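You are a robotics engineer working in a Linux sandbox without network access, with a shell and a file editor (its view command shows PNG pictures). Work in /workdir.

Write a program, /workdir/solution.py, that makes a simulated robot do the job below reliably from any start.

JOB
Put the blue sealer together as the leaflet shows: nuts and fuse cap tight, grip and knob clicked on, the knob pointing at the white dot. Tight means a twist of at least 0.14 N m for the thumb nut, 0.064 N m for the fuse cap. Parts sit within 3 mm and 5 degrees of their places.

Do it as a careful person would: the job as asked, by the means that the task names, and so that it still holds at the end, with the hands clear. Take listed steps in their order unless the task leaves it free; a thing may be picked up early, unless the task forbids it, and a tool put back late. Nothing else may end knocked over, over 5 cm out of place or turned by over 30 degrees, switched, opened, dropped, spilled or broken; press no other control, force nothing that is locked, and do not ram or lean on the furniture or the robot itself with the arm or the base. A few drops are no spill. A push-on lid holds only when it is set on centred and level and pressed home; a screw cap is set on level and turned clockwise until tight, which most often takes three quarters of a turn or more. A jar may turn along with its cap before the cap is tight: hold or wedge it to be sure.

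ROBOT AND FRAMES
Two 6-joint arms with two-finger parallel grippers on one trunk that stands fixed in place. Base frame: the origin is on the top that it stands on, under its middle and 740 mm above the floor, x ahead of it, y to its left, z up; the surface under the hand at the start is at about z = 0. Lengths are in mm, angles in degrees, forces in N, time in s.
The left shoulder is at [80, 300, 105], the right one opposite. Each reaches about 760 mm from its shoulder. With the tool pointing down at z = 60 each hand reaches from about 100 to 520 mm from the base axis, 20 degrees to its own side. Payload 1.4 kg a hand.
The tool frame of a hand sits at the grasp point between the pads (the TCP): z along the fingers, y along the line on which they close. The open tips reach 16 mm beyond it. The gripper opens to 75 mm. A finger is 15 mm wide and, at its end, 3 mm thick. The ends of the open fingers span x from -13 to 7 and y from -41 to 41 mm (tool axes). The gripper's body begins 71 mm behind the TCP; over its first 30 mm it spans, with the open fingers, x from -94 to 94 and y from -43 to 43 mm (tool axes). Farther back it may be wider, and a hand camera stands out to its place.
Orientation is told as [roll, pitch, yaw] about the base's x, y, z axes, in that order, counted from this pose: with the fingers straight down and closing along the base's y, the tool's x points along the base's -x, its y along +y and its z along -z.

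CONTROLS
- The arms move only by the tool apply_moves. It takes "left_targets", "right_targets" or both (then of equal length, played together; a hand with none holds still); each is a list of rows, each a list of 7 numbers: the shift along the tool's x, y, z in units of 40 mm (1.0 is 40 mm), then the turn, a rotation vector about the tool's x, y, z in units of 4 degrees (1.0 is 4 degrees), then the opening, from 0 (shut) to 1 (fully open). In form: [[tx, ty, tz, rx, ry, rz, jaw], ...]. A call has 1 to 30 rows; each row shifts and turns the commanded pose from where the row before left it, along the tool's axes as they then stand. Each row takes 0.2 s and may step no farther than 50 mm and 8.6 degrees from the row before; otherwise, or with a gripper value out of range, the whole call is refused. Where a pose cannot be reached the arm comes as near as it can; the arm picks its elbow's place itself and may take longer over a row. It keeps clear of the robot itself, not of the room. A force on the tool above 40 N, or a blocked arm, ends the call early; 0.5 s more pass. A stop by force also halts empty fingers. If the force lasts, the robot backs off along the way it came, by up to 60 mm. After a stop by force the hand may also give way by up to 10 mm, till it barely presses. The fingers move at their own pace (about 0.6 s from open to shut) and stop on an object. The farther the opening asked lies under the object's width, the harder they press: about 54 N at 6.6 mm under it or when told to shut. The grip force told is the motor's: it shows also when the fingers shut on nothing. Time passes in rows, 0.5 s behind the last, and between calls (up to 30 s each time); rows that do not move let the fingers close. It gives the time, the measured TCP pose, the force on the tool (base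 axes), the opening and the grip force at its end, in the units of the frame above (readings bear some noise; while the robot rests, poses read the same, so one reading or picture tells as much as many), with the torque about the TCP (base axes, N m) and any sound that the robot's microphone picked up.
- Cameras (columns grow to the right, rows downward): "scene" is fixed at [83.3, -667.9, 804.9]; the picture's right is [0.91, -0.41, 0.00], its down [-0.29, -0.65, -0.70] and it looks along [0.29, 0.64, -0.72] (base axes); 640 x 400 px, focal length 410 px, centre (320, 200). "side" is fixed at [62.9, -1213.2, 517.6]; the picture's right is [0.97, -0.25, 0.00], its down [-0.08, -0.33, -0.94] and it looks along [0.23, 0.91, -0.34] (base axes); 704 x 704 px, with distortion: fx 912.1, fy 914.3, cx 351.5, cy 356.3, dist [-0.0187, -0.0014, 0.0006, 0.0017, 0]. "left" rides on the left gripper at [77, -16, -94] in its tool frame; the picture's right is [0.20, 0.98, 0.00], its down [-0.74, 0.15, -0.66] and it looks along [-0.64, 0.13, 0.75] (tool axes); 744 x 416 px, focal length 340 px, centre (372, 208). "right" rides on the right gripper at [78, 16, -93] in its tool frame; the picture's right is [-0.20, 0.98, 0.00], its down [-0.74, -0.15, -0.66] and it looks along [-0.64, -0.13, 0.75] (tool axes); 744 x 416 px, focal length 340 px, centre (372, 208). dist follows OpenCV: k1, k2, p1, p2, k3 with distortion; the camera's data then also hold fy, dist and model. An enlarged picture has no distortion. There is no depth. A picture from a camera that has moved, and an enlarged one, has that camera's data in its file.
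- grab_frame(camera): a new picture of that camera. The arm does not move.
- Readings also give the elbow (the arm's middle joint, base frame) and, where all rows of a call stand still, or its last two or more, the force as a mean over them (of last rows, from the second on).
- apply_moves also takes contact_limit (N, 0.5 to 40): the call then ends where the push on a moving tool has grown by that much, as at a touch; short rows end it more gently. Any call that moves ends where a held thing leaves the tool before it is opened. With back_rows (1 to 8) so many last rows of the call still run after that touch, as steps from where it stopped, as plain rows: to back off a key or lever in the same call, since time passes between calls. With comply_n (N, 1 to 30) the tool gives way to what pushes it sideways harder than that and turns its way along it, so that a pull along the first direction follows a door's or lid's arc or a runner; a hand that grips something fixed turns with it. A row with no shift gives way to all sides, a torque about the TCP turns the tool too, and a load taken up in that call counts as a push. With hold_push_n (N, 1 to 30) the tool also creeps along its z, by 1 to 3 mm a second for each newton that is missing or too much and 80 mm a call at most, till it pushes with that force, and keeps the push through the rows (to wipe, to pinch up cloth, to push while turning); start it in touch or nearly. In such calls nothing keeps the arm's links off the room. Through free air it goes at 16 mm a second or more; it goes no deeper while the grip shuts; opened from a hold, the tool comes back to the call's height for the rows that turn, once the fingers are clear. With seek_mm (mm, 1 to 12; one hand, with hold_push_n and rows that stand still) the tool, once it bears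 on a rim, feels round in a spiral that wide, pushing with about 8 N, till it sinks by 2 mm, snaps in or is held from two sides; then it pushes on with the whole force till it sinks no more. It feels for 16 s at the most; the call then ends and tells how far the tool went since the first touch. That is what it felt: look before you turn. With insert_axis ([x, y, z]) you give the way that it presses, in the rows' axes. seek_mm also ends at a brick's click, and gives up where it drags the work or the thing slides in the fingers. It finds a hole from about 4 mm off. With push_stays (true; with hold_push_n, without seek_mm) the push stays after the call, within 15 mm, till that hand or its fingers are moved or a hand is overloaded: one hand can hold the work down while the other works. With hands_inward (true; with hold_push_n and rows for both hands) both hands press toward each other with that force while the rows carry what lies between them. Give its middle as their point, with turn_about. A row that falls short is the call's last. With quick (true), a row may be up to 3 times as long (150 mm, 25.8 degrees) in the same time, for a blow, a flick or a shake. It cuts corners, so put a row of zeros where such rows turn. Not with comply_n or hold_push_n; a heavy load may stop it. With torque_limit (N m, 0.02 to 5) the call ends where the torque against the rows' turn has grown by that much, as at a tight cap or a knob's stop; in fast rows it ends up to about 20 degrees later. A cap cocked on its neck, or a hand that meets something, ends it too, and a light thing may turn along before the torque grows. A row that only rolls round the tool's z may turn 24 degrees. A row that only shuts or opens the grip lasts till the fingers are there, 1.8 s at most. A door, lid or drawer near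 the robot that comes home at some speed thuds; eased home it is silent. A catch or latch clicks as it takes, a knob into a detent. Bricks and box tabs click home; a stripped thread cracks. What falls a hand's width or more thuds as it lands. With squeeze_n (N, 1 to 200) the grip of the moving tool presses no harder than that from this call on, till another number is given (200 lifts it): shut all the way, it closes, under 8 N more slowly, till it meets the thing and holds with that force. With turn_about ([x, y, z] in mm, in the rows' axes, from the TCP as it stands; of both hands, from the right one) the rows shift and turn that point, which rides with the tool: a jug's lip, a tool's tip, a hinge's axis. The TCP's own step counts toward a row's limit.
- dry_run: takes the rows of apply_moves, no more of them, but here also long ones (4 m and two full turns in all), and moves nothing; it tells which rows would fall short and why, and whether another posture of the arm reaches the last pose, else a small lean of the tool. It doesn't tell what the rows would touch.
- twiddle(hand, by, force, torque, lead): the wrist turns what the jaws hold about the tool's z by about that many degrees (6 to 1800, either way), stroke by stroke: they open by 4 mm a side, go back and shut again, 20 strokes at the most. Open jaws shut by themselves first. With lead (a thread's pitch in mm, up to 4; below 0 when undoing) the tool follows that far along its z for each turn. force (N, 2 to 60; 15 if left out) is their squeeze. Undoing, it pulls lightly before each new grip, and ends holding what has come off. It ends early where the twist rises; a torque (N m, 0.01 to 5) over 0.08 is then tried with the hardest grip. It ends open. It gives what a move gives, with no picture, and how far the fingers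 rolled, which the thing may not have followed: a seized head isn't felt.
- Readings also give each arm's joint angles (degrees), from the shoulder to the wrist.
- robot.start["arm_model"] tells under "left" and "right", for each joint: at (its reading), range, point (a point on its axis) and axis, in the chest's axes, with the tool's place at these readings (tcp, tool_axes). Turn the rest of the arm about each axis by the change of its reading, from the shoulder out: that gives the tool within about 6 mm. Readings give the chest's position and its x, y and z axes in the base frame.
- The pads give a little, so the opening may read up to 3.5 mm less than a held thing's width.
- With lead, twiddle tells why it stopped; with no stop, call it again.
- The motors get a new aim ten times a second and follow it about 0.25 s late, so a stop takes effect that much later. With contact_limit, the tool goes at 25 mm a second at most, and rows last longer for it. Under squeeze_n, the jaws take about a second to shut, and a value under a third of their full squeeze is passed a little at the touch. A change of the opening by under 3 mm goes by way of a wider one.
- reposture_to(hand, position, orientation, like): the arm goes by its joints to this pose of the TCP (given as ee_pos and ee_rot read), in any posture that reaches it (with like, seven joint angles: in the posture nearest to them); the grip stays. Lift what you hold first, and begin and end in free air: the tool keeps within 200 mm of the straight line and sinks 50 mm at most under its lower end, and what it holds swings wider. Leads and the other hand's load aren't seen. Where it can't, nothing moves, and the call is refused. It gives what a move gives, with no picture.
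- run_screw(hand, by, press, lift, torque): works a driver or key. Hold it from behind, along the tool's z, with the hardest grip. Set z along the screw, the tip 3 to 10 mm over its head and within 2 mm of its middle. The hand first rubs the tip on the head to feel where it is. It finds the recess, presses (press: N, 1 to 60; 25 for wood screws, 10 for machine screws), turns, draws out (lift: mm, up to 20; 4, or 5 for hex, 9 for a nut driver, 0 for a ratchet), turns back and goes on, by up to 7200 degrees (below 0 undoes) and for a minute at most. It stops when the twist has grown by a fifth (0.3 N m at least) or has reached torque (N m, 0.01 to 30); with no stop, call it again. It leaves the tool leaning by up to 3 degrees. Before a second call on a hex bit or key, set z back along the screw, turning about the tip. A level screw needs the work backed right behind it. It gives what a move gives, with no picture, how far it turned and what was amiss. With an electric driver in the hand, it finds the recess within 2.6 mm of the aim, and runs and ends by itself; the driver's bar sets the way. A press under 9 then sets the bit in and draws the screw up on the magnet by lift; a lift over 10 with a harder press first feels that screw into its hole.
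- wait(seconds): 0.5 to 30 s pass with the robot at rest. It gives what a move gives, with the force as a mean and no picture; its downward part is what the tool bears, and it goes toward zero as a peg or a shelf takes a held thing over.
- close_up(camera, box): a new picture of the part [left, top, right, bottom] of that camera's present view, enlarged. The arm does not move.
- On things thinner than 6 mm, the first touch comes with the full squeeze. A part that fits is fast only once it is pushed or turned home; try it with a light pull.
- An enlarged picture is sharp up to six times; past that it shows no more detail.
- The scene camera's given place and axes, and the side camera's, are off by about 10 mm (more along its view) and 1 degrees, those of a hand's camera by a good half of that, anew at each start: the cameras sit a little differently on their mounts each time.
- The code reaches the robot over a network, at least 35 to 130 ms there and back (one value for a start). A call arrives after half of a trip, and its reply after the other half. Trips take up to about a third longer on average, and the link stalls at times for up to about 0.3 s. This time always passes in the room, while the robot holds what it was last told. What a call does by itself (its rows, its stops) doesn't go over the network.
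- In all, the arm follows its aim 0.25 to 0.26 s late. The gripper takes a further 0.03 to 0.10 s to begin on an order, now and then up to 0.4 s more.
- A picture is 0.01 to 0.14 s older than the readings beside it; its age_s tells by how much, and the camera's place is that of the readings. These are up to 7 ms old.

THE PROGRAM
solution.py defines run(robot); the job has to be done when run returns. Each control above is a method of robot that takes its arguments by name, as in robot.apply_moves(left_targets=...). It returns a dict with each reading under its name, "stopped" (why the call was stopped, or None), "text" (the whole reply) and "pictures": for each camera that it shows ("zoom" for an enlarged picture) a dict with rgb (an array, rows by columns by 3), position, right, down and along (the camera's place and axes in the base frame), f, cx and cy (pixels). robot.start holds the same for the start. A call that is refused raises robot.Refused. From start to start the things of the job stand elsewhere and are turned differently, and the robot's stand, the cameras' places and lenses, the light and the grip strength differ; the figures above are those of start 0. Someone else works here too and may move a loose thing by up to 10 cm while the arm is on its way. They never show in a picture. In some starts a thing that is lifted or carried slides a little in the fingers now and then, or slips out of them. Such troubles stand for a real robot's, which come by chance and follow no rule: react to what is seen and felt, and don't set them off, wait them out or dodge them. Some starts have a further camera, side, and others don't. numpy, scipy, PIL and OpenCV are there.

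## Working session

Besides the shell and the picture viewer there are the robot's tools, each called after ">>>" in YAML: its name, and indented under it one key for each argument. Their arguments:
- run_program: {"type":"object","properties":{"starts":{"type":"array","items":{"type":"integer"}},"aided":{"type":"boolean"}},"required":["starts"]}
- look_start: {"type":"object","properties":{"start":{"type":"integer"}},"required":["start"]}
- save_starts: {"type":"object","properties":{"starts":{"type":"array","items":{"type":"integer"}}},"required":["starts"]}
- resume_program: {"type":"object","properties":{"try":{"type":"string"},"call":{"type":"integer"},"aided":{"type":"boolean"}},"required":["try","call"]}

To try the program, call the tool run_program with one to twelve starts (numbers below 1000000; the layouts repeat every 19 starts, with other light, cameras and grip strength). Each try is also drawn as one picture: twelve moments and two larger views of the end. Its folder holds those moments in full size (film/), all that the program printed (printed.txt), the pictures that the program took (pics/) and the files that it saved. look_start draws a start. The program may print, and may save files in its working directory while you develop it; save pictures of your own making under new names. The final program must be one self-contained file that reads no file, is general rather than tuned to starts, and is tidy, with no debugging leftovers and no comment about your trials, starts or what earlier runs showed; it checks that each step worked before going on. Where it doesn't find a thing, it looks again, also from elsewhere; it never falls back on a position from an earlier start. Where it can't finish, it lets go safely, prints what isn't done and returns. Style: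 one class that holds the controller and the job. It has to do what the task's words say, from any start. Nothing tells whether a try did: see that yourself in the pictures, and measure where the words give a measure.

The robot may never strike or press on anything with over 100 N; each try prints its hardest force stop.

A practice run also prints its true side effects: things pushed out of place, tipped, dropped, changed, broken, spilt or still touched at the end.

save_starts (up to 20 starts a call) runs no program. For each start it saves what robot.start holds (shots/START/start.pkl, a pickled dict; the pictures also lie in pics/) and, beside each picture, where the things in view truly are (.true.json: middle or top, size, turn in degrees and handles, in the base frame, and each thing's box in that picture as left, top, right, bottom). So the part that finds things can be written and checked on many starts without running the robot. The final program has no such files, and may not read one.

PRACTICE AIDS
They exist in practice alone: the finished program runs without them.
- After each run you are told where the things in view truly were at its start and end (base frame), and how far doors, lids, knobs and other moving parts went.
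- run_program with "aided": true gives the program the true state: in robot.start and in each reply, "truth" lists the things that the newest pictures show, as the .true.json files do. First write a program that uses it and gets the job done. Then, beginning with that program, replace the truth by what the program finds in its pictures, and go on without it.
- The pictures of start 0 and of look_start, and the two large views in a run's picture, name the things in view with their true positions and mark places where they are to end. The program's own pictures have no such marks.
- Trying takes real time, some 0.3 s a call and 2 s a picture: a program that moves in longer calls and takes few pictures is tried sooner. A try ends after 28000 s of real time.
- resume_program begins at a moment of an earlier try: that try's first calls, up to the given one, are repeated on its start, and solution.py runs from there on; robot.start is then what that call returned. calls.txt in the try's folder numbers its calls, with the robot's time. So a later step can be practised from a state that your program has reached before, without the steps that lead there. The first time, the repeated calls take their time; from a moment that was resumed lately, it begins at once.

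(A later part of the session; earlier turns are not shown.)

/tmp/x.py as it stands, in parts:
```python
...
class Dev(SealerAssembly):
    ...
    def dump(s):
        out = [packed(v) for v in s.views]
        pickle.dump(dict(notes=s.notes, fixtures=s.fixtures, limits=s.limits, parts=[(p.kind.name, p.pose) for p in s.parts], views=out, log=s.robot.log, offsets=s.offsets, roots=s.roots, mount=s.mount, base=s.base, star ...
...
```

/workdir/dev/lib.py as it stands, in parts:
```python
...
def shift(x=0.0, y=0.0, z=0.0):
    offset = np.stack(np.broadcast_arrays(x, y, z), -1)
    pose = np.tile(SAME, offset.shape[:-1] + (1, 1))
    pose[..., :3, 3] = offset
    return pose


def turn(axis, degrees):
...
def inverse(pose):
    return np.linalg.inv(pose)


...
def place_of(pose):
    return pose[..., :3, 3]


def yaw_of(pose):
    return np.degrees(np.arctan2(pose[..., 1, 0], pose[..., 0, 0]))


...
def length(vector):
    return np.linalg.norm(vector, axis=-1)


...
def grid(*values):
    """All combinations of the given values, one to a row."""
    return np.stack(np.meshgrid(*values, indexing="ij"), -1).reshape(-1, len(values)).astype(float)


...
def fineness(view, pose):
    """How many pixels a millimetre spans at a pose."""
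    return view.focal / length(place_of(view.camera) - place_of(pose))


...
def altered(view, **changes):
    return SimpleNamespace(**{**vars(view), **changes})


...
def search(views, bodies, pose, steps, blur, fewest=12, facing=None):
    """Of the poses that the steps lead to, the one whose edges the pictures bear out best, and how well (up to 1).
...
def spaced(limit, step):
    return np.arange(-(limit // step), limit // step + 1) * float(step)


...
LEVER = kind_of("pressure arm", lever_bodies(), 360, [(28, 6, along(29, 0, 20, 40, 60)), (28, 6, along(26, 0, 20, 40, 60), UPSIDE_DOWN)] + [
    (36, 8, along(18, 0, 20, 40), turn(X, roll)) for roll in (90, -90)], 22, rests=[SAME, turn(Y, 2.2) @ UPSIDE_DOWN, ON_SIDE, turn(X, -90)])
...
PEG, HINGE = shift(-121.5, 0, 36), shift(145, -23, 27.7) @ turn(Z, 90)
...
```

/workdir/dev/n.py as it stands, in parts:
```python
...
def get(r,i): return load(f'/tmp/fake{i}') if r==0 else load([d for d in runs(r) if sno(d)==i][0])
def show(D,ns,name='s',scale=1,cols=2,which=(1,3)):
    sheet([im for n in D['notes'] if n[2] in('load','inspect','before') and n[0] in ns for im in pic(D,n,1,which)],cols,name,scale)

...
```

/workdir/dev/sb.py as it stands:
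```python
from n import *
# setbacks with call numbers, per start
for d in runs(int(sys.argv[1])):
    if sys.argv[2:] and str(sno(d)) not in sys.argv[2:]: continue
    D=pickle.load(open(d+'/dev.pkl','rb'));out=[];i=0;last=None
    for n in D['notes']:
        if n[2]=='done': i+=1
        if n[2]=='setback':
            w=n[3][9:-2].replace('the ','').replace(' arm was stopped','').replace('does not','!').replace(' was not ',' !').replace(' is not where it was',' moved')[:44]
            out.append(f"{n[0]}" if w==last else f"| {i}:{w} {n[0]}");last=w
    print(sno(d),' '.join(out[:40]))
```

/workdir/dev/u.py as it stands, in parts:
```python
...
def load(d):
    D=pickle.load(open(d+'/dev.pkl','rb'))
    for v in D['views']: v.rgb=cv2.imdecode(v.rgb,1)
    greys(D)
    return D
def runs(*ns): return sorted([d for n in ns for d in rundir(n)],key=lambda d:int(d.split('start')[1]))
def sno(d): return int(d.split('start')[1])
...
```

```bash
cd /workdir/dev; export OMP_NUM_THREADS=1; sed -n 50,75p u.py; cat > l1.py <<'E'
from n import *
rows=[]
for r in (22,23,24,25):
  for d in runs(r):
    try: D=load(d)
    except Exception: continue
    V={v.n:v for v in D['views']}
    for n in D['notes']:
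        if n[2]=='examined' and n[3]=='pressure arm' and len(n[4])==2:
            tr=[t for t in D['log'][n[5][0]-1][2].get('truth') or [] if t['name']=='pressure arm']
            if not tr or length(np.array(tr[0]['centre'])[:2]-n[7][:2])>25 or tr[0]['tilt']>10: continue
            pose=n[6];v=V[n[5][0]];dy=(tr[0]['yaw']-yaw_of(pose)+180)%360-180
            rows.append((r,sno(d),n[0],abs(dy)<90,n[4],v,pose))
pickle.dump(rows,open('lever.pkl','wb'))
for r in rows: print(*r[:4],np.round(r[4],2).tolist(),end=' | ')
E
python l1.py
```

```text
            H+=J.T*w@J-Bm@A@Bm.T;b+=J.T@(w*gap)-Bm@A@c;keep.append((A,Bm,c))
        d=np.linalg.solve(H,b)
        for g,(A,Bm,c) in zip(groups,keep): g[1]=g[1]@nudge(A@(c-Bm.T@d))
        for k,x in zip(free,d): par[k]+=x
    sd=np.sqrt(np.diag(np.linalg.inv(H)))
    if show: print(' '.join(f'{k}={par[k]:.2f}({s:.2f})' for k,s in zip(free,sd)));print('scores',np.round(sc,2))
    return par
def greys(D):
    g={h:np.median(hue_of(LOGS[np.uint8(D['start']['pictures'][h]['rgb'])]),(0,1)) for h in SIDES}
    for v in D['views']: v.grey=g[v.hand]
def load(d):
    D=pickle.load(open(d+'/dev.pkl','rb'))
    for v in D['views']: v.rgb=cv2.imdecode(v.rgb,1)
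    greys(D)
    return D
def runs(*ns): return sorted([d for n in ns for d in rundir(n)],key=lambda d:int(d.split('start')[1]))
def sno(d): return int(d.split('start')[1])
def truth(i):
    sys.path.insert(0,'/workdir');from truth_tab import things
    return things(i%19)
def true_base(i):
    t=[t for t in truth(i) if t['name']=='sealer base'][0];return shift(*t['centre'][:2])@turn(Z,t['yaw'])@shift(-20,24,50)
def survey(i):
    d,off,mount,roots,base=pickle.load(open('/workdir/dev/cal.pkl','rb'))[i];D=load(d)
    class R: start=D['start']
    s=SealerAssembly(R);s.offsets,s.mount,s.roots,s.base=off,mount,roots,base;V=D['views'][4:]
22 19 1034 False [0.67, 0.66] | 22 19 1050 True [0.76, 0.83] | 22 20 983 True [0.65, 0.5] | 22 21 1145 True [0.74, 0.65] | 22 22 1025 True [0.91, 0.73] | 22 23 1058 True [0.71, 0.64] | 22 24 1066 True [0.49, 0.39] | 22 25 1104 False [0.77, 0.77] | 22 25 1108 True [0.8, 0.81] | 22 27 1156 True [0.78, 0.61] | 22 27 1280 True [0.72, 0.56] | 22 29 1185 True [0.86, 0.69] | 22 30 1296 True [0.83, 0.73] | 23 31 1755 True [0.73, 0.73] | 23 32 1380 True [0.79, 0.67] | 23 33 1750 True [0.75, 0.64] | 23 34 1023 True [0.91, 0.74] | 23 35 981 True [0.74, 0.62] | 23 35 996 True [0.5, 0.47] | 23 36 1232 True [0.53, 0.43] | 23 36 1362 False [0.78, 0.8] | 23 36 1470 True [0.66, 0.76] | 23 37 1269 True [0.66, 0.57] | 23 42 1178 True [0.7, 0.62] | 23 45 1128 True [0.45, 0.56] | 23 45 1145 True [0.98, 0.75] | 23 48 1017 True [0.38, 0.26] | 23 49 1128 True [0.52, 0.38] | 24 39 1144 True [0.62, 0.51] | 24 40 1078 True [0.78, 0.72] | 24 41 1163 True [0.74, 0.66] | 24 44 1398 True [0.79, 0.67] | 24 46 1300 True [0.72, 0.57] | 24 50 1011 False [0.72, 0.73] | 24 50 1026 True [0.77, 0.84] | 24 51 1086 True [0.84, 0.76] | 24 54 1022 True [0.73, 0.61] | 24 54 1037 True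 [0.92, 0.76] | 24 55 1093 True [0.64, 0.49] | 25 5 79 True [0.75, 0.64] | 25 12 99 True [0.65, 0.77] | 25 12 115 True [0.76, 0.69] | 25 16 84 True [0.49, 0.36] | 25 16 100 True [0.77, 0.62] | 25 38 58 False [0.7, 0.77] | 25 38 279 True [0.78, 0.88] | 25 38 297 True [0.72, 0.68] | 25 38 299 True [0.81, 0.77] | 25 38 314 False [0.73, 0.75] | 25 38 329 True [0.46, 0.47] | 25 38 343 True [0.75, 0.64] | 25 38 345 True [0.74, 0.63] | 25 38 364 True [0.74, 0.53] | 25 38 366 True [0.71, 0.61] | 25 38 381 True [0.77, 0.68] | 25 38 396 True [0.8, 0.79] | 25 43 60 True [0.71, 0.64] | 25 43 129 True [0.65, 0.47] | 25 44 59 True [0.72, 0.74] | 25 66 224 True [0.67, 0.58] | 25 66 226 True [0.76, 0.69] | 
```

```bash
cd /workdir/dev; export OMP_NUM_THREADS=1; cat > l2.py <<'E'
from n import *
np.set_printoptions(precision=2)
rows=pickle.load(open('lever.pkl','rb'))
B=LEVER.bodies
def only(*k): return [b if i in k else altered(b,tint=None) for i,b in enumerate(B)]
sets={'peg':only(4),'peg+lug':only(3,4,5,6),'lug':only(3,5,6),'under':only(1,2,3,4,5,6)}
out={k:[] for k in sets};out['old']=[]
for r,s,n,ok,sc,v,pose in rows:
    if not ok: pose=pose@turn(Z,180)
    px=fineness(v,pose);st=grid(spaced(6,.5),spaced(1.5,.5),[0],[0],[0],[0])
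    out['old'].append(abs(sc[0]-sc[1])*(1 if ok else -1))
    for k,b in sets.items():
        a=[search([v],b,p,st,max(.7,.45*px))[1] for p in (pose,pose@shift(-2.5)@turn(Z,180))]
        out[k].append(a[0]-a[1])
for k,x in out.items(): print(k,np.sort(x)[:14],np.median(x))
o=np.array(out['old'])
for k in sets: print('old+',k,np.sort(o+np.array(out[k])/2)[:10])
E
python l2.py
```

```text
peg [-0.24 -0.1  -0.1  -0.09 -0.06 -0.05 -0.05 -0.05 -0.04 -0.04 -0.03 -0.03  0.01  0.11] 0.6852917697694566
peg+lug [-0.24 -0.09 -0.05  0.03  0.04  0.14  0.27  0.28  0.29  0.31  0.31  0.33  0.34  0.34] 0.42514450029107453
lug [-0.75 -0.59 -0.4  -0.32 -0.29 -0.24 -0.2  -0.19 -0.18 -0.14 -0.13 -0.1  -0.05 -0.05] 0.17772229036545367
under [-0.24 -0.09 -0.05  0.04  0.08  0.14  0.27  0.28  0.28  0.29  0.29  0.31  0.31  0.31] 0.41417628682337226
old [-0.07 -0.02 -0.02 -0.01 -0.01 -0.    0.    0.    0.01  0.02  0.02  0.03  0.04  0.05] 0.09788266543734758
old+ peg [-0.14 -0.01  0.02  0.04  0.05  0.09  0.1   0.1   0.11  0.12]
old+ peg+lug [-0.14 -0.05  0.03  0.05  0.09  0.12  0.18  0.18  0.21  0.21]
old+ lug [-0.21 -0.17 -0.14 -0.14 -0.13 -0.1  -0.05 -0.05 -0.04 -0.03]
old+ under [-0.14 -0.05  0.05  0.05  0.09  0.12  0.18  0.18  0.21  0.21]
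```

```bash
cd /workdir/dev; export OMP_NUM_THREADS=1; python sb.py 25 38 43 66; python n.py 25 38 grip | cut -c1-170 | grep -v "arr " | head -70;  python n.py 25 43 arm | cut -c1-170 | grep -v "arr " | tail -24
```

```text
38 | 2:there is no place to look from 188 | 3:pressure arm could not be taken in a way tha 394 | 5:palm grip ! go in 707
43 | 1:pressure arm ! sit right 240 | 3:palm grip ! sit right 416 | 3:base !made out 435 455
66 | 3:palm grip ! sit right 539 | 3:peg !made out 546 | 3:palm grip ! sit right 577
529 772 inspect pressure arm 0.66 [ 0.   0.1 -1.3 -0.2  0.5  0. ] [0.16, 0.33]
532 784 examined palm grip [0.9] [ 242.  -239.3   13. ] [0. 0. 1.]
532 784 plan palm grip right 2.85 False False 1.0 False
534 793 before palm grip 0.71 [ 3.3  0.6  0.1 -0.2 -0.2 -0.6] 534
539 802 table -0.87 0.0
543 809 gripped palm grip 37.9 [ 0.1  0.2 -0.8  0.   0.   0. ]
544 810 lifted 15.59
553 826 examined palm grip [0.82] [201.7  10.   13. ] [-0.  0.  1.]
553 826 plan palm grip left 0.89 True False 1.0 False
555 829 before palm grip 0.54 [ 0.1 -1.2  0.1 -0.1  0.  -0.8] 555
559 837 table -1.48 0.01
563 844 gripped palm grip 38.2 [ 0.6  0.   0.5 -0.   0.3  0.2]
564 845 lifted 11.92
571 851 load palm grip 0.39 [ 2.  -0.3 -3.5  0.  -0.1 -0. ] [0.72, 0.39]
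    miss [30.3  4.5] [ 3.6 -2.7 30.3  0.  -0.7  0.3]
577 856 load palm grip 0.45 [-0.4 -0.5 -0.2 -0.1 -0.6  0. ] [0.63, 0.45]
    miss [14.7  1. ] [ 0.6 -0.8 14.7 -0.1 -0.3 -0.4]
582 858 load palm grip 0.5 [-0.1 -0.5 -0.3 -0.1  1.5  0. ] [0.63, 0.5]
    miss [14.3  1.1] [ 0.4 -1.  14.3 -0.   1.3  0.1]
587 861 load palm grip 0.42 [ 0.  -0.2 -0.3 -0.   2.5  0. ] [0.59, 0.42]
    miss [10.3  0.9] [-0.4 -0.8 10.3  0.5  2.5  0.3]
593 870 load palm grip 0.43 [-0.2 -0.2  0.2 -0.  -0.2  0. ] [0.65, 0.43]
    miss [10.4  1.3] [-1.   0.8 10.4  0.8 -0.5  0.3]
638 929 load palm grip 0.37 [ 0.8 -0.4  0.3  0.  -2.8 -0. ] [0.51, 0.37]
    miss [9.8 4.7] [-3.7 -2.9  9.8  0.2 -3.   0. ]
644 933 load palm grip 0.48 [-0.1 -0.2  0.3  0.1 -0.8 -0. ] [0.52, 0.48]
    miss [14.8  1.9] [ 1.4 -1.2 14.8  0.2 -0.8 -0.1]
649 936 load palm grip 0.45 [-0.3 -0.5 -0.  -0.   0.1 -0. ] [0.63, 0.45]
    miss [13.8  1.6] [-0.1 -1.6 13.8 -0.3 -0.1 -0.1]
654 939 load palm grip 0.44 [-0.2 -0.7 -0.2 -0.1  0.5  0. ] [0.66, 0.44]
    miss [14.   0.7] [ 0.3 -0.7 14.   0.2  0.8 -0.1]
659 943 load palm grip 0.36 [ 0.3 -0.6 -0.1 -0.1 -0.4 -0. ] [0.59, 0.36]
    miss [10.   0.9] [ 0.8 -0.3 10.   0.5 -0.4  0. ]
665 953 load palm grip 0.38 [-0.4 -0.7 -0.  -0.1  0.2  0. ] [0.61, 0.38]
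    miss [10.3  1.2] [-0.4  1.1 10.3  0.9 -0.   0. ]
707 1008 load palm grip 0.35 [ 0.6 -0.3  0.4  0.  -0.6 -0. ] [0.5, 0.35]
    miss [9.7 5. ] [-4.2 -2.8  9.7 -0.2 -0.6  0. ]
707 1008 setback Setback('the palm grip does not go in')
721 1032 inspect pressure arm 0.58 [-1.6  8.2  6.1 -0.4 -2.   0.5] [0.47, 0.38]
724 1040 examined palm grip [0.63] [451.7 298.9  13.1] [0. 0. 1.]
724 1040 plan palm grip left 1.88 True False 1.0 False
725 1043 done palm grip
183 270 load pressure arm 0.52 [ 0.9  0.1 -0.7  0.1 -0.6  0.2] [0.73, 0.67]
    miss [1.7 7.1] [-1.6  3.4  0.4  1.6 -0.6 -1.4]
188 273 load pressure arm 0.46 [-0.3 -0.2 -0.3  0.   0.2  0.1] [0.56, 0.64]
    miss [0.3 3.4] [-2.6 -1.2  0.2  0.6 -0.   0.4]
193 276 load pressure arm 0.47 [ 0.2 -0.1  0.2  0.  -0.2  0.2] [0.6, 0.64]
    miss [0.2 2.8] [-1.4 -1.3  0.   0.6 -0.1  0.5]
198 280 load pressure arm 0.57 [-1.3 -0.3 -0.1 -0.   0.3 -0.2] [0.61, 0.65]
    miss [1.  2.4] [ 0.1 -1.   0.4  0.6  0.2  0.5]
203 283 load pressure arm 0.6 [ 0.1  1.   1.2 -0.2  0.5 -1.1] [0.64, 0.66]
    miss [1.2 3.8] [ 0.5  2.1 -0.8  0.6  0.8  0.6]
212 293 load pressure arm 0.61 [ 1.9 -0.  -1.1  0.1 -0.8  0.3] [0.95, 0.66]
    miss [29.8  6.4] [-1.  -2.4 27.5  0.4 -0.9 -1.6]
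217 296 load pressure arm 0.69 [-0.2  0.  -0.1  0.   0.1  0.2] [0.96, 0.69]
    miss [26.6  0.9] [-0.  -0.2 25.9  0.2  0.3  0.3]
222 300 load pressure arm 0.67 [-0.1  0.  -0.   0.  -0.   0.1] [0.96, 0.67]
    miss [14.4  1.3] [-0.7  0.4 14.2 -0.1  0.1  0.3]
227 303 load pressure arm 0.54 [-1.4 -0.2 -0.2  0.   0.1 -0.1] [0.61, 0.65]
    miss [1.8 1.1] [ 0.3 -0.5  1.3 -0.1  0.2  0.2]
232 306 load pressure arm 0.54 [ 0.5 -0.1  0.4  0.  -0.2 -0.1] [0.61, 0.65]
    miss [0.1 0.5] [-0.1 -0.2  0.1  0.3  0.   0.1]
240 312 inspect pressure arm 0.56 [-3.  -2.3  1.1  0.1 -1.9 -2.6] [0.39, 0.6]
240 312 setback Setback('the pressure arm does not sit right')
248 326 inspect pressure arm 0.7 [-1.1 -0.7 -0.4 -0.1  0.  -0.1] [0.72, 0.51]
248 326 done pressure arm True
```

```bash
cd /workdir/dev; export OMP_NUM_THREADS=1; python tr.py 25 38 520 600 grip arm base | cut -c1-190 | tail -62; python n.py 25 38 170 200 | cut -c1-170
```

```text
536 r 5 796 [ 247. -234.   45.] [ 1. -1. -4.] [-0.  0.  1.] 52.9    
537 r 5 797 [ 245. -236.   46.] [ 1. -1. -4.] [-1. -0. -0.] 52.9    
538 r 8 800 [ 246. -236.   28.] [ 1. -1. -5.] [-1. -0.  0.] 52.9    
539 r 7 802 [ 247. -236.   16.] [ 1. -1. -5.] [1. 0. 7.] 52.9    
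      > table -0.87 0.0
540 r 6 803 [ 246. -237.   56.] [ 1. -1. -4.] [-0. -0.  0.] 52.7    
541 r 5 805 [ 246. -238.   47.] [ 1. -1. -5.] [0. 0. 1.] 52.7    
542 r 9 807 [ 246. -236.   27.] [ 1. -1. -5.] [ 2. -0.  1.] 52.7    
543 r 1 809 [ 246. -236.   26.] [ 1. -1. -5.] [-0. -0.  3.] 37.9    
      > gripped palm grip 37.9 [ 0.1  0.2 -0.8  0.   0.   0. ]
544 r 4 810 [ 246. -236.   42.] [ 1. -1. -5.] [-1.  0. -2.] 37.9     grip[245, -238, 28]y89t0
      > lifted 15.59
545 r 3 811 [ 245. -237.   68.] [ 1. -1. -5.] [-1.  1. -1.] 37.9     grip[245, -238, 55]y89t0
546 r 10 814 [194.  11.  60.] [ 1. -2. 64.] [-1. -2. -1.] 37.9     grip[198, 7, 45]y157t0
547 r 9 816 [194.  16.  28.] [ 1. -2. 64.] [ 0. -1.  4.] 37.9     grip[200, 11, 13]y158t0
548 r 1 817 [194.  16.  28.] [ 1. -2. 64.] [ 1. -0.  0.] 47.0    
549 r 5 819 [195.  16.  39.] [ 1. -2. 64.] [-1. -1. -1.] 47.0    
550 r 3 820 [196.  15.  64.] [ 1. -2. 64.] [ 0. -0. -1.] 47.0    
551 r 11 824 [ 227. -297.  240.] [  3. -38.  -4.] [-1.  1.  0.] 47.0    
552 l 9 826 [202.  -0. 102.] [-10.   0. -28.] [-2.  2. -1.] 75.0    
      > examined palm grip [0.82] [201.7  10.   13. ] [-0.  0.  1.]
      > plan palm grip left 0.89 True False 1.0 False
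554 l 6 829 [194.  -8.  80.] [ -1.  -4. -66.] [-1.  2. -0.] 75.0    
      > before palm grip 0.54 [ 0.1 -1.2  0.1 -0.1  0.  -0.8] 555
556 l 3 831 [192.  -9.  62.] [ -0.  -4. -68.] [0. 0. 1.] 52.7    
557 l 5 832 [192.  -9.  52.] [ -0.  -4. -68.] [0. 0. 1.] 52.7    
558 l 9 835 [191.  -7.  29.] [  0.  -3. -68.] [-1.  0.  0.] 52.7    
559 l 7 837 [190.  -7.  19.] [  0.  -3. -68.] [ 1. -2.  8.] 53.0    
      > table -1.48 0.01
560 l 5 838 [193.  -8.  56.] [  0.  -3. -68.] [ 0.  1. -1.] 53.2    
561 l 5 840 [192.  -8.  48.] [  0.  -3. -68.] [-0. -2. -0.] 53.2    
562 l 8 842 [192.  -8.  28.] [  0.  -3. -68.] [-0. -1.  0.] 53.2    
563 l 1 844 [192.  -8.  28.] [  0.  -3. -68.] [ 1. -1.  3.] 38.2     grip[199, 10, 13]y157t1
      > gripped palm grip 38.2 [ 0.6  0.   0.5 -0.   0.3  0.2]
564 l 5 845 [192.  -7.  39.] [  0.  -3. -68.] [-0. -0. -1.] 38.2     grip[199, 10, 24]y157t1
      > lifted 11.92
565 l 3 846 [193.  -7.  62.] [  0.  -2. -68.] [-0.  1. -1.] 38.2     grip[199, 10, 47]y157t1
566 l 7 848 [356. 153. 159.] [  3.  -2. -90.] [ 0. -0. -1.] 38.2     grip[357, 162, 146]y136t1
567 r 8 851 [212. -41. 248.] [ 51. -37.   6.] [ 0. -1.  1.] 74.9    
      > load palm grip 0.39 [ 2.  -0.3 -3.5  0.  -0.1 -0. ] [0.72, 0.39]
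      > misses 30.34 4.46 [ 3.6 -2.7 30.3  0.  -0.7  0.3]
572 l 5 854 [358. 156. 141.] [  3.  -1. -90.] [-0. -0.  1.] 38.2     grip[358, 164, 128]y136t1
573 l 5 856 [359. 157. 143.] [  3.  -1. -90.] [-0.  1.  1.] 38.2     grip[359, 165, 130]y135t1
      > load palm grip 0.45 [-0.4 -0.5 -0.2 -0.1 -0.6  0. ] [0.63, 0.45]
      > misses 14.68 1.01 [ 0.6 -0.8 14.7 -0.1 -0.3 -0.4]
578 l 5 858 [359. 156. 142.] [  3.  -1. -90.] [ 0. -0. -1.] 38.2     grip[359, 165, 130]y136t1
      > load palm grip 0.5 [-0.1 -0.5 -0.3 -0.1  1.5  0. ] [0.63, 0.5]
      > misses 14.28 1.11 [ 0.4 -1.  14.3 -0.   1.3  0.1]
583 l 5 861 [359. 158. 139.] [  4.  -2. -90.] [-0. -1.  6.] 38.2     arm[357, 44, 90]y-92t1 grip[359, 166, 125]y136t1
      > load palm grip 0.42 [ 0.  -0.2 -0.3 -0.   2.5  0. ] [0.59, 0.42]
      > misses 10.27 0.9 [-0.4 -0.8 10.3  0.5  2.5  0.3]
588 l 3 864 [360. 159. 139.] [  4.  -5. -90.] [ 1. -1.  5.] 38.2     grip[359, 167, 125]y136t4
589 l 29 870 [360. 159. 139.] [  4.  -5. -90.] [-0.  1.  2.] 38.2     arm[358, 44, 90]y-92t0 grip[360, 167, 125]y136t4
      > load palm grip 0.43 [-0.2 -0.2  0.2 -0.  -0.2  0. ] [0.65, 0.43]
      > misses 10.4 1.3 [-1.   0.8 10.4  0.8 -0.5  0.3]
594 l 2 873 [360. 159. 141.] [  3.  -4. -90.] [-1.  0. -2.] 38.2     grip[360, 168, 127]y136t4
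595 l 5 874 [360. 159. 142.] [  3.  -4. -90.] [-1. -1. -0.] 38.2     grip[360, 167, 129]y136t3
596 l 5 876 [360. 159. 139.] [  4.  -5. -90.] [ 0. -1.  5.] 38.2     arm[358, 44, 90]y-92t1
597 l 2 877 [358. 158. 142.] [  3.  -4. -90.] [-2.  2. -1.] 38.2     grip[358, 168, 128]y136t3
598 l 5 879 [358. 158. 142.] [  3.  -5. -90.] [0. 0. 0.] 38.2     grip[358, 166, 129]y136t4
599 l 5 880 [358. 157. 139.] [  4.  -4. -90.] [-0. -2.  5.] 38.2     grip[358, 166, 125]y136t4
600 l 2 881 [360. 157. 141.] [  3.  -4. -90.] [-2.  1. -1.] 38.2     grip[360, 165, 128]y136t4
172 241 inspect fuse 0.94 [-0.1  0.2 -0.4 -0.1 -0.1  0. ] [0.78, 0.58]
172 241 done fuse True
175 248 examined fuse cap [0.56] [ 229.8 -367.1   10.8] [ 0. -0.  1.]
175 248 plan fuse cap right 2.1 True False 0.94 False
177 250 before fuse cap 0.82 [ 3.3  2.1  0.   0.   0.3 -0.4] 177
   arr | 0.7
181 257 table 0.69 0.06
   arr | 0.4
185 264 gripped fuse cap 18.7 [ 0.8 -0.2  0.1  0.2  0.  -0.2]
186 265 lifted 15.77
188 270 setback Setback('there is no place to look from')
196 287 examined fuse cap [0.72] [232.9  97.7  10.7] [-0. -0.  1.]
196 287 plan fuse cap left 0.95 True False 1.0 False
198 292 before fuse cap 0.62 [0.4 2.4 0.  0.2 0.2 0.4] 198
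```

```bash
cd /workdir/dev; export OMP_NUM_THREADS=1; python - <<'E'
from n import *
D=get(25,38)
for i,(name,k,rep) in enumerate(D['log'],1):
    if 583<=i<=712 and name=='apply_moves' and 'left_targets' in k:
        T={t['name']:t for t in rep.get('truth') or []}
        g,a=T.get('palm grip'),T.get('pressure arm')
        if g and g['centre'][2]<127: print(i,len(k['left_targets']),np.round(rep['left_wrist_force']),g['centre'],g['tilt'],a and (a['centre'],a['yaw'],a['tilt'], a.get('handles')))
print(T['pressure arm'])
for n in D['notes']:
    if n[2]=='inspect' and n[3]=='pressure arm': print(n[0],place_of(inverse(n[8])@n[7]@PEG))
show(D,[529,721],'s',1,2)
E
```

```text
583 5 [-0. -1.  6.] [359.0, 166.0, 125.0] 1 ([357.0, 44.0, 90.0], -92.0, 1, None)
588 3 [ 1. -1.  5.] [359.0, 167.0, 125.0] 4 ([357.0, 44.0, 90.0], -92.0, 1, None)
589 29 [-0.  1.  2.] [360.0, 167.0, 125.0] 4 ([358.0, 44.0, 90.0], -92.0, 0, None)
596 5 [ 0. -1.  5.] [360.0, 167.0, 125.0] 4 ([358.0, 44.0, 90.0], -92.0, 1, None)
599 5 [-0. -2.  5.] [358.0, 166.0, 125.0] 4 ([358.0, 44.0, 90.0], -92.0, 1, None)
604 5 [ 1. -0.  6.] [360.0, 165.0, 125.0] 4 ([358.0, 44.0, 90.0], -92.0, 0, None)
605 2 [-0. -0. -0.] [358.0, 168.0, 126.0] 4 ([358.0, 44.0, 90.0], -92.0, 0, None)
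607 5 [ 1. -2.  7.] [358.0, 168.0, 125.0] 4 ([358.0, 44.0, 90.0], -92.0, 1, None)
611 5 [-0.  0.  5.] [357.0, 163.0, 126.0] 3 ([358.0, 44.0, 90.0], -92.0, 0, None)
615 5 [-0. -1.  6.] [361.0, 167.0, 125.0] 4 ([358.0, 44.0, 90.0], -92.0, 1, None)
618 5 [-1.  0.  4.] [357.0, 167.0, 125.0] 4 ([358.0, 44.0, 90.0], -92.0, 0, None)
621 5 [ 2. -0.  5.] [360.0, 163.0, 126.0] 4 ([359.0, 44.0, 90.0], -92.0, 1, None)
624 5 [ 1. -0.  5.] [361.0, 168.0, 125.0] 4 ([359.0, 44.0, 90.0], -92.0, 1, None)
627 5 [ 0. -1.  4.] [355.0, 164.0, 126.0] 4 ([359.0, 44.0, 90.0], -92.0, 0, None)
630 5 [ 2. -1.  8.] [362.0, 165.0, 125.0] 4 ([359.0, 44.0, 90.0], -92.0, 0, None)
631 2 [ 2. -1.  0.] [357.0, 170.0, 126.0] 3 ([359.0, 44.0, 90.0], -92.0, 0, None)
634 5 [ 1. -1.  6.] [357.0, 170.0, 125.0] 4 ([359.0, 44.0, 90.0], -92.0, 0, None)
655 5 [ 2. -1.  4.] [360.0, 165.0, 126.0] 1 ([359.0, 44.0, 90.0], -92.0, 0, None)
660 3 [-0. -1.  4.] [360.0, 165.0, 126.0] 1 ([359.0, 44.0, 90.0], -92.0, 0, None)
661 29 [-2.  1.  1.] [361.0, 166.0, 126.0] 0 ([360.0, 45.0, 90.0], -92.0, 0, None)
668 5 [ 1. -2.  6.] [361.0, 166.0, 125.0] 1 ([360.0, 45.0, 90.0], -93.0, 1, None)
671 5 [-0. -0.  5.] [358.0, 165.0, 126.0] 1 ([360.0, 45.0, 90.0], -93.0, 0, None)
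674 5 [ 1. -0.  4.] [361.0, 165.0, 125.0] 1 ([360.0, 45.0, 90.0], -93.0, 0, None)
677 4 [ 1. -1.  5.] [359.0, 168.0, 125.0] 1 ([360.0, 45.0, 90.0], -93.0, 0, None)
680 5 [ 1. -0.  2.] [358.0, 164.0, 126.0] 1 ([360.0, 45.0, 90.0], -93.0, 0, None)
683 6 [ 0. -2.  6.] [362.0, 166.0, 125.0] 1 ([360.0, 45.0, 90.0], -93.0, 1, None)
686 5 [ 2. -2.  4.] [357.0, 167.0, 126.0] 1 ([360.0, 45.0, 90.0], -93.0, 0, None)
690 5 [ 1. -1.  4.] [361.0, 163.0, 125.0] 1 ([360.0, 45.0, 90.0], -93.0, 0, None)
693 5 [ 1. -2.  4.] [360.0, 169.0, 125.0] 1 ([360.0, 44.0, 90.0], -93.0, 0, None)
696 5 [ 0. -1.  4.] [356.0, 164.0, 126.0] 1 ([360.0, 44.0, 90.0], -93.0, 0, None)
699 5 [ 1. -1.  4.] [363.0, 165.0, 125.0] 1 ([360.0, 44.0, 90.0], -93.0, 0, None)
703 5 [ 1. -1.  6.] [357.0, 170.0, 125.0] 1 ([360.0, 44.0, 90.0], -93.0, 0, None)
711 13 [0. 1. 0.] [450.0, 299.0, 42.0] 1 ([360.0, 44.0, 90.0], -93.0, 0, None)
712 9 [ 1. -0.  6.] [450.0, 300.0, 13.0] 1 ([360.0, 44.0, 90.0], -93.0, 0, None)
{'name': 'pressure arm', 'centre': [360.0, 44.0, 90.0], 'size': [286.0, 28.0, 46.0], 'yaw': -93.0, 'tilt': 0, 'foot_top_z': [67.0, 113.0]}
529 [-108.2    0.1   52.6]
721 [-111.3    7.3   54.7]
```

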